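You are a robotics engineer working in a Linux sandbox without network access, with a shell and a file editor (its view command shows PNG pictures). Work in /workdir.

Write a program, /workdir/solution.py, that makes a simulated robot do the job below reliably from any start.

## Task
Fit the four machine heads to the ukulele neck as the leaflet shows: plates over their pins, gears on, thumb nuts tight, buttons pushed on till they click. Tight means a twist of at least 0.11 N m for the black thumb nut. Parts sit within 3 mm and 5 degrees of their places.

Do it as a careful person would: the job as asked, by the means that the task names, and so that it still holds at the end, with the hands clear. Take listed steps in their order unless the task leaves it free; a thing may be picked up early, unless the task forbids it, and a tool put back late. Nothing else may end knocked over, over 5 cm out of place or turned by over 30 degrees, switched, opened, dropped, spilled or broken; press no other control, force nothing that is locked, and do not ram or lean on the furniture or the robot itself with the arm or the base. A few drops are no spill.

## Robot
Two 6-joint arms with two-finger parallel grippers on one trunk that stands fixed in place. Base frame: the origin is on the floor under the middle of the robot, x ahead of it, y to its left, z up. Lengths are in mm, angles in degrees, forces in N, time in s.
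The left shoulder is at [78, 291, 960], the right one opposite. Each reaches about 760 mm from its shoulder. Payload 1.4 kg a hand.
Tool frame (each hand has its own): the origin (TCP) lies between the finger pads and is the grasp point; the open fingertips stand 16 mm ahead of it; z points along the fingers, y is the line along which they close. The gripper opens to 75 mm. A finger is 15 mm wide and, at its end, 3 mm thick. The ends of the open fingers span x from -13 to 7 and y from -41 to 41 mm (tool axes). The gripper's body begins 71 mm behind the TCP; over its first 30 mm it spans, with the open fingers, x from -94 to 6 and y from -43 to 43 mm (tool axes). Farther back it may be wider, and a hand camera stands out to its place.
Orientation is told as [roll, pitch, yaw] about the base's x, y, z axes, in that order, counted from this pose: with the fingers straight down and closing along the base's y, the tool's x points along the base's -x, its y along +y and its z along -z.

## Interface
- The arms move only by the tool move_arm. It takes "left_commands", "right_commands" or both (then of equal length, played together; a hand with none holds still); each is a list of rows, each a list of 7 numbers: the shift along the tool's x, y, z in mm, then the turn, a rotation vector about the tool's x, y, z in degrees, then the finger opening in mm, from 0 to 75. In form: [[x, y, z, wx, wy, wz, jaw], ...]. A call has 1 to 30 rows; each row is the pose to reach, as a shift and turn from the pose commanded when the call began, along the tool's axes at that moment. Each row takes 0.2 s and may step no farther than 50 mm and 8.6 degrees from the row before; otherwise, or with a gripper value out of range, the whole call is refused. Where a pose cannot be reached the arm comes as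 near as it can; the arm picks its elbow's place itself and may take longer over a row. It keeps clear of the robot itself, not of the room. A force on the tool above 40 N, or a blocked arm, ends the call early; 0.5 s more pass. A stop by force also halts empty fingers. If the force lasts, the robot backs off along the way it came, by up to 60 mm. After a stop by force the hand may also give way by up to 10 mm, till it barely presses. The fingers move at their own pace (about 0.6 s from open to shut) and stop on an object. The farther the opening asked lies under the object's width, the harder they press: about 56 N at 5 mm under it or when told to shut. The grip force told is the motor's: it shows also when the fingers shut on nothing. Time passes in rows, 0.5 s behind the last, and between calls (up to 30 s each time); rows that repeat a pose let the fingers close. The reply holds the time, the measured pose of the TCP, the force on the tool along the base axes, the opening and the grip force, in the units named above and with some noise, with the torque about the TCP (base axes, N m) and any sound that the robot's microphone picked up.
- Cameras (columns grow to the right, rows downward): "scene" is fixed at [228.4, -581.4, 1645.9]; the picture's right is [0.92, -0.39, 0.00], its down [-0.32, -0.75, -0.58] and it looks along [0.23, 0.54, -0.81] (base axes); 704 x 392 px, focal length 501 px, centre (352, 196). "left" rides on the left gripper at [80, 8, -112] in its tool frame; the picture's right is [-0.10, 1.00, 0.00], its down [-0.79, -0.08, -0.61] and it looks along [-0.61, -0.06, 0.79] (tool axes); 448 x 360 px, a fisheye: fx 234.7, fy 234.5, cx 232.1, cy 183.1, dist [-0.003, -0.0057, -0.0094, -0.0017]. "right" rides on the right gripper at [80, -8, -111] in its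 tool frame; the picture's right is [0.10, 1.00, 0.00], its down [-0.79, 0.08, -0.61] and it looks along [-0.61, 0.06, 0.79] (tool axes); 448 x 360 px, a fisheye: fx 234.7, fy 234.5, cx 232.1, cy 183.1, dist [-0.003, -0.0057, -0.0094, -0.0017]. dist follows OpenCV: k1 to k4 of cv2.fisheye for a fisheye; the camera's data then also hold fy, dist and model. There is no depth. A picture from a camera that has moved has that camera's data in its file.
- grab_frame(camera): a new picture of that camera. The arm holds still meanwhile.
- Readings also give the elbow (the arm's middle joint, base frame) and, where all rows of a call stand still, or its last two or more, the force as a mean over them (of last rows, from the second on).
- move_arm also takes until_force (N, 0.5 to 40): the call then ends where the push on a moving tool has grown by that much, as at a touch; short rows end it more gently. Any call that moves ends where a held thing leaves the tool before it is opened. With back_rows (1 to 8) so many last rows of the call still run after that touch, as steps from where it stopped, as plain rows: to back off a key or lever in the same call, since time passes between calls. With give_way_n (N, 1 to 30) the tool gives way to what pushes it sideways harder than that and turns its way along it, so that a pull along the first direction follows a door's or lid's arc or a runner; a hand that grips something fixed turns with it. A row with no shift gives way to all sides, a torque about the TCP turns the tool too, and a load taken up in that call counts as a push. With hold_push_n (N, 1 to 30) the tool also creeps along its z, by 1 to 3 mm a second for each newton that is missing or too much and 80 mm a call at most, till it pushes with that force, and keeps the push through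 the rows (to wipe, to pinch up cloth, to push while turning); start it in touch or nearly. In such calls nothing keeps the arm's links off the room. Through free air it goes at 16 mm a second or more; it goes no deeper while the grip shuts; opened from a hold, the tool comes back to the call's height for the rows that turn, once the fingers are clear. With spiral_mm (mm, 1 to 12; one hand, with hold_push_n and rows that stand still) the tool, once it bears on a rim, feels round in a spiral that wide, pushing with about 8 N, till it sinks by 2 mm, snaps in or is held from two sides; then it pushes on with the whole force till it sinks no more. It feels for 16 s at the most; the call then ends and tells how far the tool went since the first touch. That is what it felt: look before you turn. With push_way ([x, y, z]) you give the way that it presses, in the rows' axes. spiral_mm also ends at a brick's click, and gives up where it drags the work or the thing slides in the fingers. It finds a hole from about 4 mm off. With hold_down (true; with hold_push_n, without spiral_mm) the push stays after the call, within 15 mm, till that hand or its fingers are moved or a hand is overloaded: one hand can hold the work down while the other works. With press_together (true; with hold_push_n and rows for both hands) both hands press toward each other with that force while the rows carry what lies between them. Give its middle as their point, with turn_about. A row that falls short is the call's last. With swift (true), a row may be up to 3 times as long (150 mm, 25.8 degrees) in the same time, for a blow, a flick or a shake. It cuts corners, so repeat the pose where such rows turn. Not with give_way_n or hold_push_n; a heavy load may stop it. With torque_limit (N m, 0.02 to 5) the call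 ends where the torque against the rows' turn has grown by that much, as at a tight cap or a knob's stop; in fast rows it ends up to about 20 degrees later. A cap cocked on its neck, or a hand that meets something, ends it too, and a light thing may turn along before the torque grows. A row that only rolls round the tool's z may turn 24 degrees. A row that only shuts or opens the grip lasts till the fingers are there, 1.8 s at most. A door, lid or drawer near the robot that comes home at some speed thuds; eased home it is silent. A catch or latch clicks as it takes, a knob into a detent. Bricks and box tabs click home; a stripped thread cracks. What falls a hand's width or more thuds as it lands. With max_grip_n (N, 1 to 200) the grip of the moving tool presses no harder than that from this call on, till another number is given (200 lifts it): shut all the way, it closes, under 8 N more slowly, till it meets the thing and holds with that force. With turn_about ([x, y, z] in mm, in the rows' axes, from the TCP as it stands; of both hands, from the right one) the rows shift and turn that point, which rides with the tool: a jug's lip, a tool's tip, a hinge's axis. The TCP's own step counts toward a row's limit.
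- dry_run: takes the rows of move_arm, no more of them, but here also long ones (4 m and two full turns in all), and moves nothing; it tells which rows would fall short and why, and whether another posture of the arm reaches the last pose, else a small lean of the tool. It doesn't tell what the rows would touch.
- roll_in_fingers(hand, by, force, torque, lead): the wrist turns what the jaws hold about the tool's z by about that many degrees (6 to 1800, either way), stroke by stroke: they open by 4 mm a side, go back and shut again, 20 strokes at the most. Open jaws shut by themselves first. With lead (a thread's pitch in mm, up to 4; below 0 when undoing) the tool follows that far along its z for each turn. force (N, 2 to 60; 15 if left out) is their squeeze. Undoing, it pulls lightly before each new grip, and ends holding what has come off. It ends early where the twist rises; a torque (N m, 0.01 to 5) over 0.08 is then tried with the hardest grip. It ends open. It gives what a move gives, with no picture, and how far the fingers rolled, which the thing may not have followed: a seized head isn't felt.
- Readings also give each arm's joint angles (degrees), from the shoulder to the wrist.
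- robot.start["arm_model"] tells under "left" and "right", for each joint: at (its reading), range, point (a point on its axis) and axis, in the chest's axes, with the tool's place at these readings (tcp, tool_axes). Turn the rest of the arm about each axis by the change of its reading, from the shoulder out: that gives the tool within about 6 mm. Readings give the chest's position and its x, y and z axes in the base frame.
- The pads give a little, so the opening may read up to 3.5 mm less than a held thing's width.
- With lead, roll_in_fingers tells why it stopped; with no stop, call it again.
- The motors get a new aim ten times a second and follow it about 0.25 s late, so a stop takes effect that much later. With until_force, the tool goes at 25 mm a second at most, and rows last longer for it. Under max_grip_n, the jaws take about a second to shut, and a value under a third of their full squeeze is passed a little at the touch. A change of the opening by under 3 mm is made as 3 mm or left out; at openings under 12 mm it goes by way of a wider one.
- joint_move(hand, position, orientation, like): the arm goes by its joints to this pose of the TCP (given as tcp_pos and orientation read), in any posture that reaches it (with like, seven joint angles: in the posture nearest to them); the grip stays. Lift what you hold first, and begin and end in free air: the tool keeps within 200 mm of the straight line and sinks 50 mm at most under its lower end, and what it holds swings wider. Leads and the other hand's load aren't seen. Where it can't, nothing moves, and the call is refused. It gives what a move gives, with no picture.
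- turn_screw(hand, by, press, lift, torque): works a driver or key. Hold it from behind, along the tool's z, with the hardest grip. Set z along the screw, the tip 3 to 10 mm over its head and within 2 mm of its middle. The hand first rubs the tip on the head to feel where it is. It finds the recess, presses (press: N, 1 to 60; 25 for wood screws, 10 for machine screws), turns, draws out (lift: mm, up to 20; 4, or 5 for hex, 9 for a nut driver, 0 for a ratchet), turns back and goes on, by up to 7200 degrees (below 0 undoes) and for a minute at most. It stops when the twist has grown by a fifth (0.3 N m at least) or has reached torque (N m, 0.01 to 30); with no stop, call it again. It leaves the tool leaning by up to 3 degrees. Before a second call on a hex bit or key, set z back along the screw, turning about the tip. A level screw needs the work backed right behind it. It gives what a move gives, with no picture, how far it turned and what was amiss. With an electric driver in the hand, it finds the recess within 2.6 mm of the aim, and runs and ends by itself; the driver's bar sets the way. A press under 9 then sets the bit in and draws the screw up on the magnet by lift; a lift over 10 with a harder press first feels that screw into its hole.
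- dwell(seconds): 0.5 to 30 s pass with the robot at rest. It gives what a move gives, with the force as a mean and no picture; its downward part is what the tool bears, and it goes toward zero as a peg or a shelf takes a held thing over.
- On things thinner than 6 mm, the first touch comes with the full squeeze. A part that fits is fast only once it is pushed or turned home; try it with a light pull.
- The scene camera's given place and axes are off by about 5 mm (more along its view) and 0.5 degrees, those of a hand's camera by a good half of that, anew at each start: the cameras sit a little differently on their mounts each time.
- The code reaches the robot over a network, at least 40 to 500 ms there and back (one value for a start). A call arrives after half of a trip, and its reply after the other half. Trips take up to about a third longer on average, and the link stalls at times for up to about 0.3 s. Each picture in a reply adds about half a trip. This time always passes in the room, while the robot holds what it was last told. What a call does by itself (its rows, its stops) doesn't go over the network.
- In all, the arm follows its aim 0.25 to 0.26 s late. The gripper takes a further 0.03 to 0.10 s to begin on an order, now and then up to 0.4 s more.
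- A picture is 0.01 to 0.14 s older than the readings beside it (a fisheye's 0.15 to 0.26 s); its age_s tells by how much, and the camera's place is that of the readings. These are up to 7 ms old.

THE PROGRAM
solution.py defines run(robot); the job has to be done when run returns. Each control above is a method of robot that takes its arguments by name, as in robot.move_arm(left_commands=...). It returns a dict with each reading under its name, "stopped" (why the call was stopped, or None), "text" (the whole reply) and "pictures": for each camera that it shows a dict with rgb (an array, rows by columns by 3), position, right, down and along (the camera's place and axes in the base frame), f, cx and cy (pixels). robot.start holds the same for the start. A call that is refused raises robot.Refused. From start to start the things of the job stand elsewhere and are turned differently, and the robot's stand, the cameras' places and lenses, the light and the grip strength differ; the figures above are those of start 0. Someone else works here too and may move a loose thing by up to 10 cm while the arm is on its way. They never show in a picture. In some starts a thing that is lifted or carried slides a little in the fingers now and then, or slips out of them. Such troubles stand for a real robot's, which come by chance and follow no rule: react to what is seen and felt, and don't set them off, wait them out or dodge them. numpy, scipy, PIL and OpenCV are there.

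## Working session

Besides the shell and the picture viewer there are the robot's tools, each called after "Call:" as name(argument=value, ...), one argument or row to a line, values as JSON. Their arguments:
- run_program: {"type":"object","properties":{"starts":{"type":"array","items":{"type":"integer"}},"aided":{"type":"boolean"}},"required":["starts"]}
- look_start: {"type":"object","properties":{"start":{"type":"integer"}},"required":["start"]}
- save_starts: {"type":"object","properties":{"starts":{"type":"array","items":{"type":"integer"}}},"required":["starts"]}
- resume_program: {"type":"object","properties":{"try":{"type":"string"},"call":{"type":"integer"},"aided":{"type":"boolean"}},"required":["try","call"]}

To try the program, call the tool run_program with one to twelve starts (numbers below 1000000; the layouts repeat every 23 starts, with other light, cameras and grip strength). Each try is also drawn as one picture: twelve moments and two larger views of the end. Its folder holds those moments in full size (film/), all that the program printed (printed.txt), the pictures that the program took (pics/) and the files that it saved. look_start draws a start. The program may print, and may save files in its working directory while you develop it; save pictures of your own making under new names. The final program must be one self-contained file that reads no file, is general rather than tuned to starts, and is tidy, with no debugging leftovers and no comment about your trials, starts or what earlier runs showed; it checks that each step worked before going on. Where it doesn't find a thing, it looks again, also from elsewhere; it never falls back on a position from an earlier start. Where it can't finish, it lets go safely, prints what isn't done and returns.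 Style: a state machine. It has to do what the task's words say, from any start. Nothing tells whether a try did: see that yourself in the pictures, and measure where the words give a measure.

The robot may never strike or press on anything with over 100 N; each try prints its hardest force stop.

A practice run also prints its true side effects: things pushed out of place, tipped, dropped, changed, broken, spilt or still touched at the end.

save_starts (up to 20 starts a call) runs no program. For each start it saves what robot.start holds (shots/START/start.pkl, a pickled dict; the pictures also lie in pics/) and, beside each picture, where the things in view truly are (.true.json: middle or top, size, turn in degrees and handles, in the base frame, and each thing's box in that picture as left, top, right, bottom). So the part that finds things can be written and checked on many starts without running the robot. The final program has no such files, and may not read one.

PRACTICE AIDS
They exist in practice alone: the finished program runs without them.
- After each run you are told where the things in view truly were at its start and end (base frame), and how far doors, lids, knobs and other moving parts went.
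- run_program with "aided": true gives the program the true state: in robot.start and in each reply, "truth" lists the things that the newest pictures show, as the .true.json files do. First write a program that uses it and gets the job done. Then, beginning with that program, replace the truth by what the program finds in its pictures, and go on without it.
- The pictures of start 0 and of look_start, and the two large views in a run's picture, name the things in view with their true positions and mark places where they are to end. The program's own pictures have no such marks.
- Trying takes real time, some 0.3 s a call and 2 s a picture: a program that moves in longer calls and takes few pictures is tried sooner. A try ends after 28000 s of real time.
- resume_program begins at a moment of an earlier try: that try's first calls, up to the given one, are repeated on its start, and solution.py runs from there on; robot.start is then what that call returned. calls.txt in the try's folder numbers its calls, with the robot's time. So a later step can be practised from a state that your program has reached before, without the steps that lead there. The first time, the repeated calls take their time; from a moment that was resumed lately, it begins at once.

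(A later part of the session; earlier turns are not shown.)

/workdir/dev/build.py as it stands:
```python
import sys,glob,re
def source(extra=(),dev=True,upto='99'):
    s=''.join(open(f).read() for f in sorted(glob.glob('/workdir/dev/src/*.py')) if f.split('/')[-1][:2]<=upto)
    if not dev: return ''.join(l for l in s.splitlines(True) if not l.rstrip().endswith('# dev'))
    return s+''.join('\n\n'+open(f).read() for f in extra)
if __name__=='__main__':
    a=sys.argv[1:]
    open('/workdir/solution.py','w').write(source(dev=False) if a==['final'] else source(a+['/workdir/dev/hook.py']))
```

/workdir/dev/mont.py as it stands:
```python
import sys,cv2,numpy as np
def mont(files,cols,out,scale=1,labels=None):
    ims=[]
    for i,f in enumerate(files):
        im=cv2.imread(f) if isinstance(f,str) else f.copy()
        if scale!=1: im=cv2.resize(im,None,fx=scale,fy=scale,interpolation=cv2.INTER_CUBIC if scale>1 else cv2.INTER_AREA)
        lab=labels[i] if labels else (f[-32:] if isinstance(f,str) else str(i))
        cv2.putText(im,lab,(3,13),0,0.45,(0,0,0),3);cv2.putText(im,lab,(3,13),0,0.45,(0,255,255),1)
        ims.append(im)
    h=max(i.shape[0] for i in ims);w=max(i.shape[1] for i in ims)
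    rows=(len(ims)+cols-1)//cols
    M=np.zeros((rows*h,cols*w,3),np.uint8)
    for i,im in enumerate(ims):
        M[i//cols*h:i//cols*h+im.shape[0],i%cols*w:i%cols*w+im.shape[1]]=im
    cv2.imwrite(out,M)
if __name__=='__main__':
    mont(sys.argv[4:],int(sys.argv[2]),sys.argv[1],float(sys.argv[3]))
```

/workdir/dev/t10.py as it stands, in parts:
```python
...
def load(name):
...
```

```bash
cd /workdir && cat dev/src/87_nut.py dev/src/88_button.py; cat dev/x_guard.py
```

```text
# ---------------------------------------------------------------------------- turning the nuts

class NutTurner:
    """Turns a thumb nut with the fingers, stroke by stroke, sweeping just over the worm."""

    STEP, OPENING, PITCH = 12, 27, 1.0
    LIGHT_GRIP = 24  # slips on the nut before it can harm the thread
    SEATED_TWIST, TIGHT_TWIST = 0.11, 0.25  # as read, with the wrist's friction in them

    def __init__(self, shop, nut, plate, seat):
        self.shop, self.nut, self.plate, self.seat = shop, nut, plate, seat
        self.turned = self.pauses = 0
        self.arm, self.tilt, self.arc = self.best_arc()
        note("ARC", self.arm.side, self.tilt, self.arc[[0, -1]])  # dev

    @property
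    def height(self):
        """How high over its home the nut is."""
        return self.nut.seen_from(self.shop.neck)[2, 3] - KINDS["nut"].home[2]

    @property
    def skew(self):
        """How far from its place the plate would carry its button."""
        return np.linalg.norm(button_home(self.shop, self.plate)[:3, 3] - carry(self.seat, KINDS["button"].home))

    def hands(self, headings, tilt, rise=0):
        level = 14 + 0.6 * np.clip(self.height, 0, 5) + rise
        return grip_pose(carry(self.shop.neck.pose @ self.seat, (0, 0, level)), headings, tilt)

    def best_arc(self):
        """The arm, the tilt and the headings, clockwise, for long strokes with an upright hand."""
        headings = np.arange(204, -205, -self.STEP)
        hands = self.hands(headings, TILTS[:, None])
        arcs = []
        for arm in self.shop.arms:
            good = awkwardness(self.shop, arm, [hands, raised(hands, 25)], self.OPENING, self.nut) < 8
            for tilt, row in zip(TILTS, good):
                for first, last in np.flatnonzero(np.diff(np.r_[0, row, 0])).reshape(-1, 2):
                    trim = max(last - first - 15, 0) // 2
                    arc = headings[first + trim:last - trim]
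                    if len(arc) > 3:
                        arcs.append((np.log(len(arc) - 2) - (tilt / 30) ** 2, arm, tilt, arc))
        if not arcs:
            raise Trouble("no hand can turn the nut")
        return max(arcs, key=lambda arc: arc[0])[1:]

    def postures(self, headings, rise=0, press=0):
        q = self.arm.model.joints_for(self.hands(headings, self.tilt, rise))
        return q + np.array([self.arm.strain(row, TIP, press * DOWN) for row in q])

    def arrive(self):
        """See the nut from both ends of the arc, which also teaches the arm's errors along it."""
        self.shop.park(self.shop.other(self.arm))
        for heading in self.arc[[-1, 0]]:
            self.shop.travel(self.arm, self.hands(heading, self.tilt, 24), self.OPENING)
            self.sight()

    def sight(self):
        """Measure the nut, and the plate, which has some play on its pin until the nut holds it."""
        view = self.shop.look(self.arm)
        self.shop.measure(view, self.nut, 0.55)
        self.plate.put(self.shop.neck, self.seat, ON_PIN)
        self.shop.measure(view, self.plate)
        note("HEIGHT", self.height, self.turned, "skew", self.skew, offset(self.shop, self.plate, self.seat))  # dev

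    def straddle(self):
        """Have the open fingers either side of the nut, at the arc's beginning."""
        goal = self.hands(self.arc[0], self.tilt)
        for _ in range(3):
            off = carry(self.arm.pose, TIP) - carry(goal, TIP)
            note("straddle", off)  # dev
            if np.linalg.norm(off[:2]) < 2.5 and abs(off[2]) < 1.8:
                return
            self.arm.glide(goal)

    def stroke(self, grip):
        """Turn through the arc and come back open. Returns the twist at its end."""
        self.straddle()
        arm = self.arm
        rows = [arm.aimed_joints] * 5 + list(self.postures(self.arc[1:], press=1.5))
        slipped = arm.send(rows, 0, max_grip_n=grip, swift=True)
        twist, gap = arm.torque[2], arm.gap
        note("STROKE", "gap", gap, slipped, arm.force, arm.torque, arm.model.lag[5], arm.reply.get("heard"))  # dev
        self.go_back()
        if not slipped and abs(gap - KINDS["nut"].width) > 4:
            raise Missing("the thumb nut is not between the fingers")
        return np.inf if slipped else twist

    def reckon(self, angle):
        """The nut has turned by about this angle and gone down its thread with it."""
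        self.nut.local = raised(self.nut.local, -self.PITCH * angle / 360)
        self.shop.belief.loosen(self.nut, [0, 0, 0.6, 0, 0, 0])

    def go_back(self):
        arm = self.arm
        now = np.linalg.norm(self.postures(self.arc) - arm.model.q, axis=1).argmin()
        back = self.postures(np.linspace(self.arc[now], self.arc[0], now * 3 // 4 + 2), rise=4)
        rows = [arm.model.q] * 3 + list(back) + arm.rocked(self.postures(self.arc[:1]), count=7)
        arm.play(rows, self.OPENING, max_grip_n=200, swift=True)

    def back_off(self):
        """Undo a nut that has caught askew by about a turn."""
        for strokes in (360 // abs(self.arc[0] - self.arc[-1]) + 1, 0):
            self.arc = self.arc[::-1]
            self.go_back()
            for _ in range(strokes):
                self.stroke(200)

    def run_down(self):
        """Turn until the nut bears on the gear. False if the plate has to be set straight before that."""
        sweep, early = self.arc[0] - self.arc[-1], 0
        while self.turned < 4500:
            if self.height < 2.2 and self.skew > 2 and self.pauses < 2:
                self.pauses += 1
                return False
            stiff = self.stroke(self.LIGHT_GRIP) > self.SEATED_TWIST
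            self.turned += sweep
            self.reckon(0 if stiff else sweep)
            if stiff or self.turned // sweep % 2 == 0:
                self.sight()
            if self.height < (1.5 if stiff or self.turned > 3200 else -1.2):
                return True
            early = early + 1 if stiff and self.height > 3 else 0
            if early == 3:
                self.back_off()
        raise Trouble("the thumb nut does not run down")

    def tighten(self):
        """Turn with the full grip by a few degrees at a time until the twist is felt twice running."""
        self.straddle()
        arm, felt = self.arm, 0
        arm.set_jaw(20, 0, 0, 0)
        for q in self.postures(np.arange(self.arc[0], self.arc[-1], -3), press=1):
            if felt == 2 or arm.send([q]) or abs(arm.gap - KINDS["nut"].width) > 4.5:
                break
            felt = felt + 1 if arm.torque[2] > self.TIGHT_TWIST else 0
            note("TIGHTEN", arm.torque, arm.gap, arm.model.lag[5], arm.reply.get("heard"))  # dev
        if felt < 2:
            self.go_back()
        else:
            let_go(self.shop, arm, None, self.OPENING)
        return felt == 2


def plan_straightening(shop, seat):
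    """The arm and its pose with the fingers round the place where a plate's shaft should be."""
    pose = shop.neck.pose @ seat
    hands = grip_pose(carry(pose, (SHAFT_END + 6.5, SHAFT_Y, SHAFT_Z - 4)), yaw_of(pose) + np.array([[0], [180]]), TILTS)
    costs = np.array([awkwardness(shop, arm, [hands, raised(hands, HOVER)], KINDS["plate"].opening) for arm in shop.arms])
    side, turn, tilt = np.unravel_index((costs + np.abs(TILTS - 8) / 12).argmin(), costs.shape)
    return shop.arms[side] if np.isfinite(costs.min()) else None, hands[turn, tilt]


def straighten(shop, arm, hand):
    """Pinch a shaft, which turns its plate square."""
    local, opening = inverse(shop.neck.pose) @ hand, KINDS["plate"].opening
    shop.park(shop.other(arm))
    shop.travel(arm, raised(hand, 25), opening)
    for _ in range(2):
        shop.look(arm)
        arm.glide(shop.neck.pose @ local)
    note("straighten off", twist_of(inverse(shop.neck.pose @ local) @ arm.pose))  # dev
    arm.set_jaw(8, 0, 0, 0)
    note("shaft gap", arm.gap)  # dev
    let_go(shop, arm, None, opening)


# ------------------------------------------------------------------------ pushing the buttons on

class ButtonPusher:
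    """Finds the shaft with the held button's socket and pushes the button home."""

    MOUTH = -9.3  # how far from its home the button meets the shaft's end
    PUSHES = (13, 18, 24)

    def __init__(self, shop, arm, plate):
        self.shop, self.arm, self.plate, self.button = shop, arm, plate, arm.held

    @property
    def home(self):
        return button_home(self.shop, self.plate)

    @property
    def off(self):
        return offset(self.shop, self.button, self.home)

    @property
    def socket(self):
        return carry(self.button.seen_from(self.arm.model), (13.5, 0, 4.5))

    def along(self, force):
        return force * (self.shop.neck.pose @ self.home)[:3, 0]

    def hand(self, depth):
        return hand_for(self.arm, self.shop.neck.pose @ self.home @ flat(depth, 0))

    def go(self, depth, force=0):
        self.arm.glide(self.hand(depth), self.socket, self.along(force))
        note("BUTTON", depth, force, self.off, self.arm.force)  # dev
        return self.off

    def sight(self):
        self.shop.measure(check_hold(self.shop, self.arm), self.plate)
        note("SHAFT", twist_of(self.plate.seen_from(self.shop.neck)), self.off)  # dev

    def slant(self, attempt):
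        """The way to tip the button, which changes from try to try, and as much lean as the arm allows."""
        axes = (self.shop.neck.pose @ self.home)[:3, :3]
        corners = np.roll(grid([0], (0.6, -0.6), (0.8, -0.8)), -attempt, axis=0) @ axes.T
        for lean, tipping in itertools.product((7, 4, 0), corners):
            hands = np.array([leaned(self.hand(self.MOUTH + depth), self.socket, axes[:, 0], tipping, lean) for depth in (-4, 8)])
            if self.arm.linkage.spare(self.arm.model.joints_for(hands)).min() > 1.5:
                return tipping, lean
        raise Trouble("the shaft is beyond the arm's reach")

    def offer(self, attempt):
        """Set the socket askew on a corner of the shaft's end and coax it on."""
        arm, ahead = self.arm, self.along(1)
        tipping, lean = self.slant(attempt)

        def beside(depth):
            return frame(-1.4 * tipping) @ self.hand(depth)

        arm.glide(leaned(beside(self.MOUTH - 4), self.socket, ahead, tipping, lean), self.socket)
        for depth in self.MOUTH + np.array([4, 8]):
            arm.glide(leaned(beside(depth), self.socket, ahead, tipping, lean), self.socket)
            lag = ahead @ (carry(beside(depth), self.socket) - carry(arm.pose, self.socket))
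            note("askew", lean, depth, lag, arm.force)  # dev
            if lag > 2:
                break
        arm.coax(beside(depth - lag + 1.5), self.socket, 1.2 * ahead, 1.2 * tipping, lean, False)
        note("OFFER", attempt, self.off, arm.force)  # dev
        return self.off[0] > self.MOUTH + 2.5 and np.abs(self.off[1:3]).max() < 4 and self.is_captive()

    def is_captive(self):
        """Whether the shaft keeps the button from following the hand sideways."""
        hand, axes, places = self.arm.pose, (self.shop.neck.pose @ self.home)[:3, :3], []
        for way in (1, -1):
            self.arm.glide(frame(axes @ (1, 5 * way, 3 * way)) @ hand, self.socket)
            places.append(self.off[1:3])
        note("captive", places[0] - places[1])  # dev
        return np.linalg.norm(places[0] - places[1]) < 5

    def withdraw(self):
        """Back straight off the shaft, or away from beside it."""
        arm = self.arm
        arm.glide(frame(self.along(self.MOUTH - 6 - self.off[0])) @ arm.pose, self.socket)

    def enter(self):
        for attempt in range(8):
            self.sight()
            if self.offer(attempt):
                return
            self.withdraw()
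        raise Trouble("the button's socket does not find the shaft")

    def push(self):
        """Push in ever harder pulses until it clicks; without a click, try it with a light pull."""
        arm = self.arm
        self.go(-2, 2)
        for force in self.PUSHES:
            q = arm.model.joints_for(self.hand(self.off[0]))
            strain = arm.strain(q, self.socket, self.along(force))
            rising = np.linspace(0, 1, int(np.abs(strain).max() / 5) + 3)
            rows = list(q + np.outer(np.r_[rising, 1, 1, 1, rising[:0:-1], 2 / force], strain))
            arm.send(arm.between(rows[:1]) + rows[1:])
            note("PUSH", force, self.off, arm.reply.get("heard"), arm.reply["stopped"])  # dev
            if any(sound in str(arm.reply.get("heard")) for sound in ("snap", "click")):
                return
        depth = self.off[0]
        if self.go(depth - 3, -2.5)[0] < depth - 3:
            raise Trouble("the button has not clicked")


def button_home(shop, plate):
    seat = plate.seen_from(shop.neck)
    return flat(*seat[:2, 3], 0, yaw_of(seat)) @ frame(KINDS["button"].home)
_after=Job.after_trouble;_choose=Job.choose
def _guard(self):
    t=_LOG[-1][2].get('t',0)
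    return getattr(self,'n',0)>8 or t>4200
def after_trouble(self,state):
    self.n=getattr(self,'n',0)+1
    return self.report if _guard(self) else _after(self,state)
def choose(self):
    return self.finish if _guard(self) else _choose(self)
Job.after_trouble=after_trouble;Job.choose=choose
```

```bash
cd /workdir && python3 dev/build.py dev/x_guard.py && rm -rf bak/src_034 && cp -r dev/src bak/src_034 && cat dev/lib.py | head -30 && python3 dev/mock.py 9 | cut -c1-900 && (nohup nice -n 19 sh -c "seq 0 22 | xargs -P1 -I{} sh -c 'python3 dev/mock.py {} > out/mock/{}.txt 2>&1'" >/dev/null 2>&1 &)
```

```text
import os;os.environ.setdefault("OMP_NUM_THREADS","1");os.environ.setdefault("OPENBLAS_NUM_THREADS","1")
import sys,json,pickle,time,os,glob
sys.path.insert(0,'/workdir/dev')
from build import source
from mont import mont
_own=os.environ.get('SOL')
if _own: exec(compile(open(glob.glob(f'/workdir/runs/{_own}*')[0]+'/solution.py').read().split('import pickle as _pickle')[0],'own.py','exec'))
else: exec(compile(source(),'solution.py','exec'))
np.set_printoptions(suppress=True,precision=2,linewidth=190)
_LOG=[(0,0,{})]
def note(*a,**k): pass
def trace(*a,**k): pass
def overlay(rgb,uv,size=380,cols=None,half=None):
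    m=(uv.min(0)+uv.max(0))/2;h=half or np.clip(np.ptp(uv,axis=0).max()/2+8,20,230);z=size/2/h
    M=np.array([[-z,0,size/2+z*m[0]],[0,-z,size/2+z*m[1]]]);im=cv2.warpAffine(np.ascontiguousarray(rgb[...,::-1]),M,(size,size),flags=cv2.INTER_CUBIC)
    for i,p in enumerate(uv@M[:,:2].T+M[:,2]):
        if cols is not False: cv2.circle(im,tuple((p*16).astype(int)),18,(0,255,0) if cols is None else cols[i],-1,cv2.LINE_AA,4)
    return im
def show(tr,pose,size=380,half=None,dots=True):
    P,N,M=tr.outline(pose)
    rgb=(255*(tr.picture.light/255)**(1/2.2)).round().astype(np.uint8)
    if len(P)<2: return cv2.resize(rgb[::-1,::-1,::-1],(size,size))
    uv,n=tr.pixels(pose,P,N);d,w=tr.picture.edges(uv,n,M,1.5)
    return overlay(rgb,uv,size,dots and [(0,255,0) if a>.3 and abs(b)<1.2 else (255,0,255) for a,b in zip(w,d)],half)
def sheet(ims,cols=5,path='/workdir/out/m.png'):
    ims=list(ims)
    while len(ims)%cols and len(ims)>cols: ims.append(0*ims[0])
    cv2.imwrite(path,np.vstack([np.hstack(ims[i:i+cols]) for i in range(0,len(ims),cols)]))
def label(im,text):
    for k,t in enumerate(text.split('\n')): cv2.putText(im,t,(3,14+15*k),0,.45,(255,255,0),1,cv2.LINE_AA)
LAYOUT 9
nutaside [ 600 -161] r20via:29/15 | plate0 [467 -51] l-30:inf/inf | SLIDE 13.0 [-48.  13.   0.] [0. 0. 0.] | plate0 [ 429 -162] r15:6/3 | plate1 [ 345 -263] r10:6/2 | plate2 [ 432 -400] r15via:23/4 | plate2 [ 420 -144] r30:12/4 | plate3 [419 -39] l15via:19/3 | plate3 [390 -60] r20:9/3 | gear0 [321 179] r20:8/3 | gear1 [519  55] l35:14/6 | gear2 [571  52] l40:18/9 | gear3 [747 177] l52via:38/38 | SLIDE 24.0 [-43. -25.   0.] [0. 0. 0.] | gear3 [704 152] l45:19/6 | nut0 [ 365 -188] r20:6/3 | S nut1 [456  14] r10:6/4 | S nut2 [594 104] l30:9/4 | S nut3 [321  -9] r20:6/3 | S button0 [ 344 -123] r10:5/2 | button1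 [390  18] r10:5/2 | button2 [427  66] l10via:20/2 | button2 [327 -15] r45:11/5 | button3 [429 136] l10via:18/2 | button3 [327 -15] r35:9/4 | All four machine heads are fitted.
sim 2101 cpu 73
```

Call:
run_program(
  starts=[161,60,64,32],
  aided=true,
)

```text
start 161: the program ran to its end; ended at 3792 s after 1143 calls; force stops 0; side effects: none; picture: runs/034_start161/film.png
truly, at the start (base frame, mm): machine head middle [460.0, -7.0, 746.0], turned -80.0 degrees; brass gear middle [596.0, -118.0, 744.0], turned 20.0 degrees; machine head middle [416.0, -94.0, 746.0], turned -85.0 degrees; brass gear middle [430.0, 139.0, 744.0], turned 40.0 degrees; machine head middle [391.0, -170.0, 746.0], turned -99.0 degrees; brass gear middle [319.0, 33.0, 744.0], turned -169.0 degrees; machine head middle [460.0, -239.0, 746.0], turned -95.0 degrees; brass gear middle [682.0, 237.0, 744.0], turned 16.0 degrees; tuning button middle [480.0, 186.0, 744.0], turned -77.0 degrees; black thumb nut middle [612.0, 193.0, 745.0], turned -126.0 degrees; tuning button middle [373.0, 116.0, 744.0], turned -91.0 degrees; black thumb nut middle [574.0, 133.0, 745.0], turned -55.0 degrees; tuning button middle [473.0, 68.0, 744.0], turned -105.0 degrees; black thumb nut middle [515.0, 114.0, 745.0], turned -21.0 degrees; tuning button middle [377.0, 37.0, 744.0], turned -64.0 degrees; lamp jewel middle [402.0, 280.0, 751.0], turned -90.0 degrees
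truly, at the end (base frame, mm): machine head middle [580.0, -23.0, 796.0], turned 87.0 degrees; brass gear middle [568.0, -24.0, 797.0], turned 46.0 degrees; machine head middle [510.0, -26.0, 796.0], turned -90.0 degrees; brass gear middle [522.0, 44.0, 797.0], turned -36.0 degrees; machine head middle [510.0, 43.0, 796.0], turned -90.0 degrees; brass gear middle [522.0, -24.0, 797.0], turned -139.0 degrees; machine head middle [580.0, 45.0, 796.0], turned 90.0 degrees; brass gear middle [568.0, 44.0, 797.0], turned -40.0 degrees; black thumb nut middle [568.0, -24.0, 806.0], turned -80.0 degrees; tuning button middle [613.0, -9.0, 797.0], turned 87.0 degrees; black thumb nut middle [522.0, 44.0, 806.0], turned -140.0 degrees; tuning button middle [479.0, -41.0, 797.0], turned -90.0 degrees; black thumb nut middle [522.0, -24.0, 806.0], turned -172.0 degrees; tuning button middle [612.0, 61.0, 797.0], turned 90.0 degrees; black thumb nut middle [568.0, 44.0, 806.0], turned -33.0 degrees; tuning button middle [478.0, 27.0, 797.0], turned -90.0 degrees
push_on: the button's socket does not find the shaft
push_on: the button's socket does not find the shaft
All four machine heads are fitted.
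cpu 298

start 60: the program ran to its end; ended at 2252 s after 782 calls; force stops 1, the hardest at 40 N; side effects: mh button2 is still touched; picture: runs/034_start60/film.png
truly, at the start (base frame, mm): machine head middle [300.0, -339.0, 746.0], turned -124.0 degrees; brass gear middle [397.0, -275.0, 744.0], turned -161.0 degrees; machine head middle [218.0, -360.0, 746.0], turned -155.0 degrees; brass gear middle [521.0, -134.0, 744.0], turned -135.0 degrees; machine head middle [175.0, -438.0, 746.0], turned -135.0 degrees; brass gear middle [348.0, -117.0, 744.0], turned -73.0 degrees; machine head middle [111.0, -538.0, 746.0], turned -154.0 degrees; brass gear middle [196.0, -294.0, 744.0], turned -133.0 degrees; black thumb nut middle [567.0, -211.0, 745.0], turned 21.0 degrees; tuning button middle [421.0, -123.0, 744.0], turned -145.0 degrees; black thumb nut middle [450.0, -74.0, 745.0], turned 66.0 degrees; tuning button middle [420.0, -201.0, 744.0], turned -157.0 degrees; black thumb nut middle [498.0, -216.0, 745.0], turned 177.0 degrees; tuning button middle [365.0, -228.0, 744.0], turned -124.0 degrees; black thumb nut middle [472.0, 16.0, 745.0], turned -28.0 degrees; tuning button middle [277.0, -258.0, 744.0], turned -115.0 degrees
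truly, at the end (base frame, mm): machine head middle [426.0, -295.0, 796.0], turned -136.0 degrees; brass gear middle [420.0, -384.0, 797.0], turned -156.0 degrees; machine head middle [378.0, -343.0, 796.0], turned -136.0 degrees; brass gear middle [387.0, -351.0, 797.0], turned -109.0 degrees; machine head middle [429.0, -391.0, 796.0], turned 45.0 degrees; brass gear middle [436.0, -303.0, 797.0], turned -44.0 degrees; machine head middle [111.0, -538.0, 746.0], turned -154.0 degrees; brass gear middle [196.0, -294.0, 744.0], turned -133.0 degrees; black thumb nut middle [420.0, -383.0, 806.0], turned -173.0 degrees; tuning button middle [345.0, -331.0, 797.0], turned -136.0 degrees; black thumb nut middle [436.0, -303.0, 806.0], turned -10.0 degrees; tuning button middle [393.0, -283.0, 797.0], turned -136.0 degrees; black thumb nut middle [387.0, -351.0, 806.0], turned 107.0 degrees; tuning button middle [476.0, -413.0, 791.0], turned -122.0 degrees; black thumb nut middle [472.0, 16.0, 745.0], turned -28.0 degrees; tuning button middle [277.0, -258.0, 744.0], turned -115.0 degrees
pick: the brass gear has gone
slide_out: the right arm ended early: stopped in row 8 (right hand): the arm was blocked; the commanded pose is now the measured one
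slide_out: the right arm ended early: stopped in row 3 (right hand): the force on the tool passed its limit at 40 N (the readings are from after the stop); the commanded pose is now the measured one
slide_out: the right arm ended early: stopped in row 15 (right hand): the arm was blocked (forearm on something outside); the commanded pose is now the measured one
find_again: the right arm ended early: stopped in row 2 (right hand): the arm was blocked (hand on the robot's body); the commanded pose is now the measured one
slide_out: the right arm ended early: stopped in row 9 (right hand): the arm was blocked (forearm on something outside); the commanded pose is now the measured one
find_again: the right arm ended early: stopped in row 3 (right hand): the arm was blocked; the commanded pose is now the measured one
restage: the right arm ended early: stopped in row 14 (right hand): the held thing left the tool; the commanded pose is now the measured one
push_on: the button's socket does not find the shaft
Not done: machine head plate 3, brass gear 3, thumb nut 3, tuning button 3, tuning button 4
cpu 215

start 64: the program ran to its end; ended at 2385 s after 825 calls; force stops 0; side effects: none; picture: runs/034_start64/film.png
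truly, at the start (base frame, mm): machine head middle [460.0, 139.0, 746.0], turned -41.0 degrees; brass gear middle [540.0, 454.0, 744.0], turned -48.0 degrees; machine head middle [535.0, 119.0, 746.0], turned -43.0 degrees; brass gear middle [487.0, 406.0, 744.0], turned 93.0 degrees; machine head middle [579.0, 59.0, 746.0], turned -41.0 degrees; brass gear middle [329.0, 269.0, 744.0], turned -141.0 degrees; machine head middle [631.0, -52.0, 746.0], turned -52.0 degrees; brass gear middle [509.0, 189.0, 744.0], turned 8.0 degrees; black thumb nut middle [210.0, 279.0, 745.0], turned -132.0 degrees; tuning button middle [320.0, 148.0, 744.0], turned -41.0 degrees; black thumb nut middle [450.0, 429.0, 745.0], turned -129.0 degrees; tuning button middle [262.0, 226.0, 744.0], turned -28.0 degrees; black thumb nut middle [409.0, 273.0, 745.0], turned -5.0 degrees; tuning button middle [450.0, 212.0, 744.0], turned -62.0 degrees; black thumb nut middle [394.0, 220.0, 745.0], turned -118.0 degrees; tuning button middle [363.0, 123.0, 744.0], turned -27.0 degrees
truly, at the end (base frame, mm): machine head middle [436.0, 285.0, 796.0], turned -46.0 degrees; brass gear middle [492.0, 246.0, 797.0], turned 162.0 degrees; machine head middle [485.0, 237.0, 796.0], turned -45.0 degrees; brass gear middle [477.0, 327.0, 797.0], turned -27.0 degrees; machine head middle [484.0, 336.0, 796.0], turned 135.0 degrees; brass gear middle [444.0, 295.0, 797.0], turned -174.0 degrees; machine head middle [532.0, 288.0, 796.0], turned 135.0 degrees; brass gear middle [525.0, 279.0, 797.0], turned 53.0 degrees; black thumb nut middle [477.0, 327.0, 806.0], turned 12.0 degrees; tuning button middle [495.0, 369.0, 797.0], turned 135.0 degrees; black thumb nut middle [492.0, 246.0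, 806.0], turned -95.0 degrees; tuning button middle [424.0, 252.0, 797.0], turned -46.0 degrees; black thumb nut middle [525.0, 279.0, 806.0], turned 13.0 degrees; tuning button middle [543.0, 321.0, 797.0], turned 135.0 degrees; black thumb nut middle [444.0, 294.0, 806.0], turned 4.0 degrees; tuning button middle [474.0, 203.0, 797.0], turned -45.0 degrees
All four machine heads are fitted.
cpu 166

start 32: the program ran to its end; ended at 1909 s after 537 calls; force stops 0; side effects: none; picture: runs/034_start32/film.png
truly, at the start (base frame, mm): machine head middle [475.0, -37.0, 746.0], turned -114.0 degrees; brass gear middle [577.0, 68.0, 744.0], turned -173.0 degrees; machine head middle [441.0, -147.0, 746.0], turned -120.0 degrees; brass gear middle [324.0, 186.0, 744.0], turned -118.0 degrees; machine head middle [362.0, -252.0, 746.0], turned -108.0 degrees; brass gear middle [525.0, 70.0, 744.0], turned -139.0 degrees; machine head middle [453.0, -385.0, 746.0], turned -80.0 degrees; tuning button middle [433.0, 146.0, 744.0], turned -75.0 degrees; tuning button middle [432.0, 77.0, 744.0], turned -83.0 degrees; black thumb nut middle [377.0, -176.0, 745.0], turned -31.0 degrees; tuning button middle [397.0, 29.0, 744.0], turned -78.0 degrees; black thumb nut middle [463.0, 27.0, 745.0], turned 78.0 degrees; tuning button middle [355.0, -111.0, 744.0], turned -92.0 degrees; fuse cap middle [402.0, 288.0, 749.0], turned -90.0 degrees; amplifier knob middle [454.0, 288.0, 748.0], turned -15.0 degrees; amplifier chassis middle [520.0, 500.0, 799.0], turned -90.0 degrees
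truly, at the end (base frame, mm): machine head middle [580.0, -74.0, 797.0], turned 88.0 degrees; brass gear middle [522.0, -74.0, 797.0], turned -93.0 degrees; machine head middle [510.0, -76.0, 797.0], turned -90.0 degrees; brass gear middle [522.0, -6.0, 797.0], turned -104.0 degrees; machine head middle [510.0, -7.0, 797.0], turned -91.0 degrees; brass gear middle [568.0, -6.0, 797.0], turned -118.0 degrees; machine head middle [580.0, -5.0, 797.0], turned 90.0 degrees; brass gear middle [757.0, 205.0, 744.0], turned -173.0 degrees; black thumb nut middle [319.0, -13.0, 745.0], turned -137.0 degrees; tuning button middle [433.0, 146.0, 744.0], turned -75.0 degrees; black thumb nut middle [600.0, 121.0, 745.0], turned 114.0 degrees; tuning button middle [432.0, 77.0, 744.0], turned -83.0 degrees; black thumb nut middle [377.0, -176.0, 745.0], turned -31.0 degrees; tuning button middle [397.0, 29.0, 744.0], turned -78.0 degrees; black thumb nut middle [463.0, 27.0, 745.0], turned 78.0 degrees; tuning button middle [355.0, -111.0, 744.0], turned -92.0 degrees
approach: no hand can take the thumb nut
put_on: the brass gear misses its post
pick: the fingers did not close on the brass gear
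pick: the fingers did not close on the brass gear
slide_out: the fingertip finds no brass gear
slide_out: the brass gear has not come along
slide_out: the brass gear has not come along
slide_out: the brass gear has not come along
slide_out: the fingertip finds no brass gear
Not done: brass gear 4, thumb nut 1, thumb nut 2, thumb nut 3, thumb nut 4, tuning button 1, tuning button 2, tuning button 3, tuning button 4
cpu 347
```

```bash
cd /workdir && grep -h -E "Not done|All four|Error" out/mock/*.txt | grep -o -E "Not done.*|All four.*|.*Error.*" | sort | uniq -c; grep -E "SURVEYED|PLAN|TROUBLE|SLIDE|FOUND|PUSH AT|LEAFLET|poke|slid " runs/034_start60/notes.txt | cut -c1-330 | head -70
```

```text
     23 All four machine heads are fitted.
[52 t=146] SURVEYED ('gear', 1.0, 350.0, -117.0) ('nut', 1.0, 568.0, -214.0) ('button', 1.0, 365.0, -230.0) ('button', 1.0, 420.0, -203.0) ('button', 1.0, 277.0, -257.0) ('button', 1.0, 423.0, -125.0) ('nut', 0.99, 477.0, 14.0) ('gear', 0.98, 522.0, -138.0) ('nut', 0.98, 453.0, -76.0) ('nut', 0.98, 499.0, -220.0) ('plate', 0.81,
[52 t=146] PUSH AT 1 [  0. 100.   0.  38.] 20.0
[63 t=207] LEAFLET [ 78.58 -37.14 -49.8    0.     0.     4.79]
[63 t=207] PLAN gear aside [ 395.9  -278.31  749.  ] right 105.0 -10.0 False 17.56 5.33 [402. -75. 745.] 0 0
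[68 t=223] TROUBLE the brass gear has gone
[70 t=228] PLAN gear aside [ 396.79 -278.34  750.66] right 315.0 40.0 False 18.7 5.3 [402.   -75.   746.66] 0 0
[85 t=270] PLAN plate 0 [ 102.58 -539.35  751.07] left 0.0 -30.0 True inf inf [ 433.58 -305.78  795.11] 0 0
[85 t=270] SLIDE 9.11 [-48.3   12.94   0.  ] [0. 0. 0.]
[87 t=281] TROUBLE the right arm ended early: stopped in row 8 (right hand): the arm was blocked; the commanded pose is now the measured one
[95 t=309] FOUND ('plate', 0.83, 103.0, -538.0) ('plate', 0.69, 170.0, -437.0)
[95 t=309] PLAN plate 0 [ 102.91 -538.19  751.07] left 0.0 -30.0 True inf inf [ 433.58 -305.78  795.11] 0 0
[95 t=309] SLIDE 9.2 [-48.3   12.94   0.  ] [0. 0. 0.]
[97 t=322] TROUBLE the right arm ended early: stopped in row 3 (right hand): the force on the tool passed its limit at 40 N (the readings are from after the stop); the commanded pose is now the measured one
[105 t=347] FOUND ('plate', 0.79, 103.0, -539.0) ('plate', 0.72, 169.0, -439.0)
[105 t=347] PLAN plate 0 [ 299.03 -341.68  751.07] right 0.0 15.0 True 7.41 4.16 [ 433.58 -305.78  795.11] 0 0
[130 t=404] PLAN plate 1 [ 213.92 -361.93  750.69] left 0.0 -30.0 True inf inf [ 385.03 -353.47  794.76] 0 0
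[130 t=404] SLIDE 10.15 [60.62 35.    0.  ] [0. 0. 0.]
[137 t=430] poke [-0.1   5.58  2.29] [0. 0. 0.] [0.5 0.2 3.7]
[138 t=433] slid [62.32 33.62  0.  ] [60.62 35.    0.  ] [-3.3 -1.   5. ]
[141 t=437] PLAN plate 1 [ 275.12 -328.01  750.19] right 0.0 10.0 True 6.41 2.4 [ 385.05 -353.97  794.24] 0 0
[161 t=487] PLAN plate 2 [ 169.23 -438.8   749.91] left 0.0 -30.0 True inf inf [ 466.   -339.23  793.79] 0 0
[161 t=487] SLIDE 16.4 [-154.55  -41.41    0.  ] [0. 0. 0.]
[171 t=523] FOUND ('plate', 0.79, 172.0, -438.0) ('plate', 0.78, 107.0, -538.0)
[171 t=523] PLAN plate 2 [ 171.57 -438.33  750.19] left 0.0 -30.0 True inf inf [ 466.02 -339.15  794.06] 0 0
[171 t=523] SLIDE 16.39 [-154.55  -41.41    0.  ] [0. 0. 0.]
[177 t=553] poke [-0.13  5.22  3.37] [0. 0. 0.] [-0.4 -0.4  2.9]
[178 t=556] slid [-64.88 -16.82   0.  ] [-67.61 -18.12   0.  ] [2.1 1.8 3.9]
[184 t=571] poke [0.39 5.72 3.72] [0. 0. 0.] [0.1 0.4 4.5]
[185 t=575] TROUBLE the right arm ended early: stopped in row 15 (right hand): the arm was blocked (forearm on something outside); the commanded pose is now the measured one
[188 t=582] TROUBLE the right arm ended early: stopped in row 2 (right hand): the arm was blocked (hand on the robot's body); the commanded pose is now the measured one
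[188 t=582] PLAN plate 2 [ 107.17 -538.35  750.2 ] left 0.0 -30.0 True inf inf [ 466.35 -339.2   794.08] 0 0
[188 t=582] SLIDE 8.7 [-50.   0.   0.] [0. 0. 0.]
[189 t=587] TROUBLE the right arm ended early: stopped in row 9 (right hand): the arm was blocked (forearm on something outside); the commanded pose is now the measured one
[190 t=588] TROUBLE the right arm ended early: stopped in row 3 (right hand): the arm was blocked; the commanded pose is now the measured one
[206 t=643] FOUND
[212 t=664] FOUND
[232 t=733] FOUND ('plate', 0.86, 105.0, -538.0) ('plate', 0.67, 79.0, -458.0)
[232 t=733] PLAN plate 3 [  79.11 -458.04  750.32] right 0.0 -20.0 False 23.56 8.77 [ 308.91 -169.26  744.17] 0 0
[243 t=788] FOUND ('plate', 0.87, 104.0, -539.0) ('plate', 0.79, 78.0, -459.0)
[243 t=788] PLAN plate 3 [  77.62 -458.74  750.32] right 0.0 -20.0 False 23.72 8.94 [ 308.91 -169.26  744.17] 0 0
[259 t=837] PLAN plate 3 [ 316.14 -176.77  749.79] right 180.0 10.0 True 6.32 2.3 [ 417.26 -387.27  793.68] 0 0
[279 t=886] PLAN gear 0 [ 350.39 -117.29  747.7 ] right 0.0 10.0 True 5.6 2.3 [ 433.74 -306.32  795.78] 0 0
[299 t=935] PLAN gear 1 [ 522.24 -137.88  747.96] right 0.0 10.0 True 5.46 2.3 [ 385.2  -353.75  796.  ] 0 0
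[318 t=980] PLAN gear 3 [400.79 -74.95 748.23] right 105.0 10.0 True 5.48 2.32 [ 417.3  -386.64  796.25] 0 0
[339 t=1036] PLAN nut 0 [453.12 -75.99 749.16] right 0.0 10.0 True 4.6 2.3 [ 433.65 -305.82  804.24] 0 0
[448 t=1306] PLAN nut 1 [ 498.52 -220.14  749.06] right 0.0 10.0 True 4.6 2.3 [ 385.15 -353.31  804.09] 0 0
[518 t=1532] PLAN nut 3 [ 567.64 -214.36  749.28] right 60.0 10.0 True 5.22 2.92 [ 417.3  -386.23  804.34] 0 0
[631 t=1819] PLAN button 0 [ 420.05 -203.39  749.18] right 0.0 10.0 True 4.6 2.3 [ 391.32 -286.07  796.76] 0 0
[655 t=1881] PLAN button 1 [ 422.5 -125.4  749.3] right 0.0 10.0 True 4.6 2.3 [ 342.92 -332.14  796.83] 0 0
[678 t=1940] PLAN button 3 [ 364.98 -230.26  749.48] right 0.0 25.0 False 18.0 3.8 [429.   -54.   745.03] 0 0
[688 t=1965] TROUBLE the right arm ended early: stopped in row 14 (right hand): the held thing left the tool; the commanded pose is now the measured one
[697 t=1990] FOUND ('button', 1.0, 275.0, -257.0) ('button', 1.0, 390.0, -148.0)
[697 t=1990] PLAN button 3 [ 389.82 -148.23  749.36] right 0.0 10.0 False 15.02 2.32 [ 474.   -156.    744.91] 0 0
[711 t=2030] PLAN button 3 [ 473.49 -155.9   749.39] right 180.0 20.0 True 6.46 3.23 [ 461.14 -405.32  796.95] 0 0
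[782 t=2252] TROUBLE the button's socket does not find the shaft
```

View /workdir/runs/034_start60/film.png

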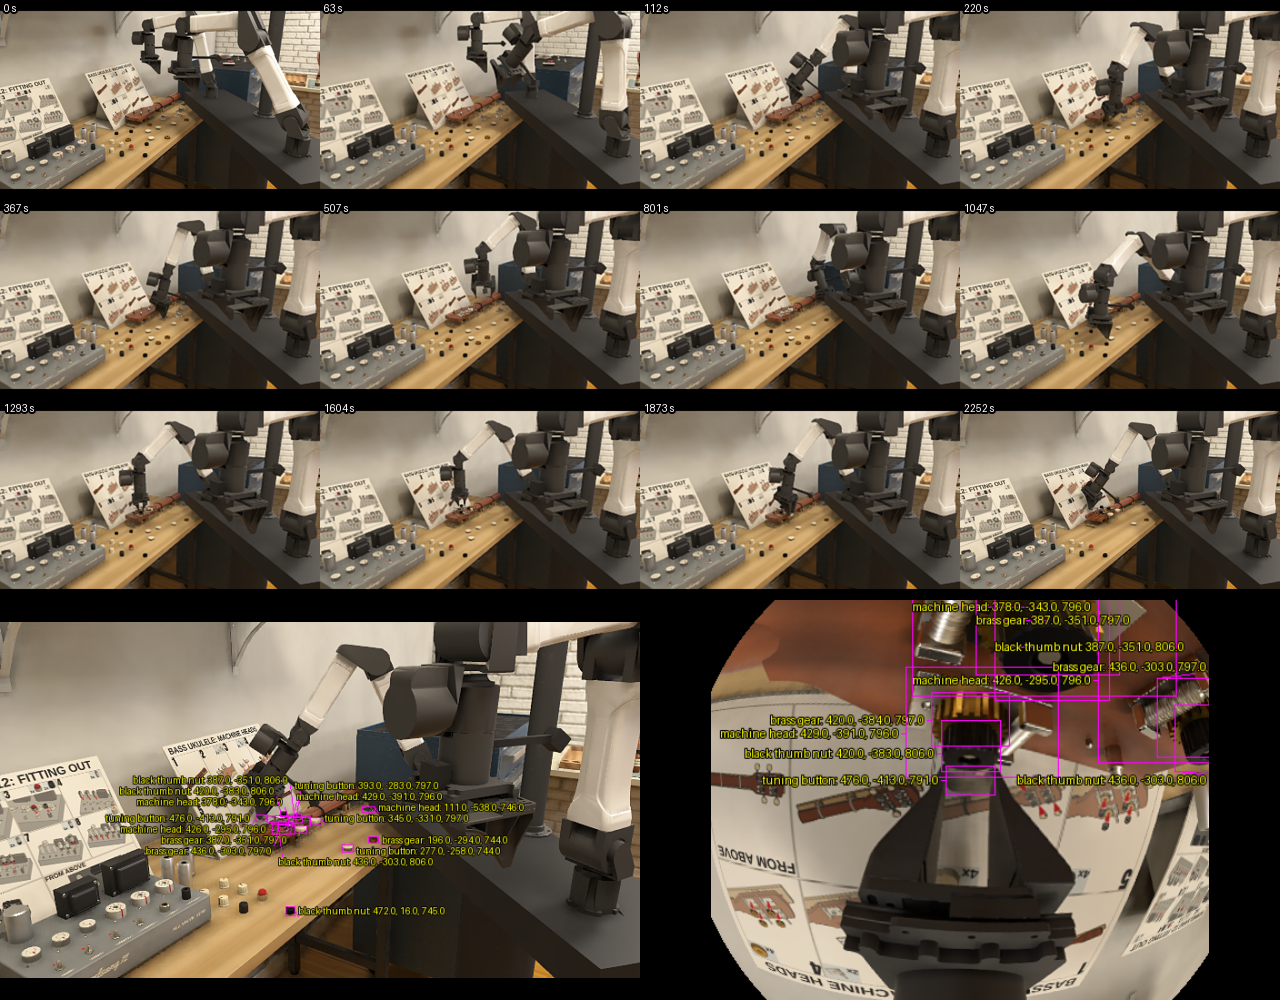

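```bash
cd /workdir && cat dev/pics.py; python3 - <<'E'
import pickle,numpy as np
start,log=pickle.load(open('runs/034_start60/log.pkl','rb'))
for n in (86,87,96,97,176,177,178,183,184,185,186,187,188,189,190):
    l=log[n-1];r=l[2]
    print(n,l[0],r.get('right_tcp_pos'),r.get('right_orientation'),r.get('right_joint angles'),'elbow',r.get('right_elbow'),r.get('right_force'),str(r.get('stopped'))[:70])
print([(k,v['position']) for k,v in start['pictures'].items()] if 'pictures' in start else start.keys())
print(start['chest position'])
E
ls runs/034_start60/pics | head -5; ls runs/034_start60/film
```

```text
"python3 dev/pics.py RUN half call ... -> crops round the fingertips"
from lib import *
d=glob.glob(f'/workdir/runs/{sys.argv[1]}*')[0];h=int(sys.argv[2]);start,log=pickle.load(open(d+'/log.pkl','rb'))
files=sorted((f for f in glob.glob(d+'/pics/*.png') if '/000_' not in f),key=lambda f:int(f.split('/')[-1].split('_')[0]))
calls=[n for n,l in enumerate(log,1) if l[0]=='grab_frame'];ims=[]
for a in sys.argv[3:]:
    k=min(range(len(calls)),key=lambda i:abs(calls[i]-int(a)));im=cv2.imread(files[k])[...,::-1]
    ims.append(label(overlay(im,np.array([[232,168.]]),300 if h<150 else 375,False,h),str(calls[k])))
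sheet(ims,5 if h<150 else 4)
86 move_arm [157.7, -508.4, 868.6] [1.5, -5.4, -141.0] [-71.9, -3.5, 0.0, 133.5, 46.7, 94.5, 68.9] elbow [61.0, -304.2, 1222.9] [0.3, 1.2, 0.4] None
87 move_arm [107.1, -531.5, 833.3] [-0.4, -1.3, -163.6] [-87.9, 4.4, 0.0, 135.5, 40.2, 91.4, 75.8] elbow [61.9, -340.0, 1223.0] [0.0, -0.4, 0.0] stopped in row 8 (right hand): the arm was blocked; the commanded pose
96 move_arm [109.4, -555.9, 869.1] [2.5, -1.2, -163.4] [-88.1, 2.6, 0.0, 127.9, 46.7, 90.5, 75.2] elbow [60.9, -332.0, 1224.2] [-0.5, -0.2, 0.8] None
97 move_arm [109.4, -556.7, 834.7] [2.8, -1.5, -163.5] [-88.0, 6.7, 0.0, 132.6, 37.6, 90.7, 75.4] elbow [61.9, -351.1, 1221.9] [-0.5, -0.2, -0.1] stopped in row 3 (right hand): the force on the tool passed its limit 
176 move_arm [180.1, -443.4, 763.0] [-19.5, 3.3, -154.8] [-66.0, 24.2, 0.0, 137.7, 37.7, 87.4, 87.7] elbow [112.0, -417.0, 1201.2] [-0.2, -0.2, -0.4] None
177 move_arm [179.6, -443.5, 760.3] [-19.3, 3.0, -155.2] [-66.1, 24.4, 0.0, 138.1, 36.8, 87.5, 88.2] elbow [111.7, -418.0, 1200.0] [-0.4, -0.4, 2.9] None
178 move_arm [113.0, -461.0, 761.4] [-19.3, 3.3, -155.4] [-83.2, 24.2, 0.0, 138.2, 37.0, 92.8, 72.2] elbow [75.0, -427.0, 1201.0] [2.1, 1.8, 3.9] None
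183 move_arm [115.7, -459.9, 763.0] [-19.5, 2.6, -155.2] [-82.0, 23.6, 0.0, 138.4, 37.4, 93.2, 73.3] elbow [78.1, -425.0, 1202.1] [-0.1, -0.1, 0.0] None
184 move_arm [116.0, -460.3, 761.4] [-19.2, 2.6, -154.9] [-82.0, 23.8, 0.0, 138.5, 36.8, 93.1, 73.0] elbow [78.1, -425.0, 1202.1] [0.1, 0.4, 4.5] None
185 move_arm [75.3, -457.3, 768.6] [-22.6, 3.1, -145.8] [-88.1, 24.4, 0.0, 136.5, 40.0, 99.3, 58.8] elbow [64.0, -429.1, 1200.1] [0.9, -0.1, 0.4] stopped in row 15 (right hand): the arm was blocked (forearm on someth
186 move_arm [75.2, -457.7, 768.1] [-22.5, 3.0, -145.8] [-88.1, 24.4, 0.0, 136.6, 39.8, 99.4, 58.9] elbow [64.0, -429.1, 1200.1] [0.8, 0.5, 0.5] None
187 move_arm [74.4, -453.5, 784.4] [-23.3, 3.4, -145.9] [-88.2, 21.2, 0.0, 136.2, 44.3, 99.5, 58.8] elbow [63.9, -415.0, 1205.9] [1.3, 0.6, -0.9] None
188 move_arm [79.6, -463.7, 786.1] [-21.5, 2.1, -147.2] [-87.4, 20.3, 0.0, 135.4, 44.0, 98.9, 60.9] elbow [65.0, -411.3, 1208.1] [3.8, -11.0, 1.9] stopped in row 2 (right hand): the arm was blocked (hand on the robot'
189 move_arm [114.5, -531.2, 788.2] [0.4, -1.3, -162.2] [-86.2, 12.0, 0.0, 140.2, 27.1, 91.2, 75.9] elbow [64.9, -375.2, 1218.0] [0.9, -1.2, -0.7] stopped in row 9 (right hand): the arm was blocked (forearm on somethi
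190 move_arm [114.5, -527.4, 800.1] [-0.9, -1.1, -162.1] [-86.1, 10.0, 0.0, 138.9, 31.7, 91.2, 76.0] elbow [64.1, -366.0, 1220.1] [0.2, -0.3, 0.6] stopped in row 3 (right hand): the arm was blocked; the commanded pose
[('scene', array([ 603.1,  846.2, 1231.1])), ('right', array([ 227.8, -481.8, 1095.4])), ('left', array([ 189.9,  -27.5, 1095.8]))]
[-0.0, 0.1, 960.0]
000_left.json
000_left.png
000_right.json
000_right.png
000_scene.json
00_0s.png
01_63s.png
02_112s.png
03_220s.png
04_367s.png
05_507s.png
06_801s.png
07_1047s.png
08_1293s.png
09_1604s.png
10_1873s.png
11_2252s.png
```

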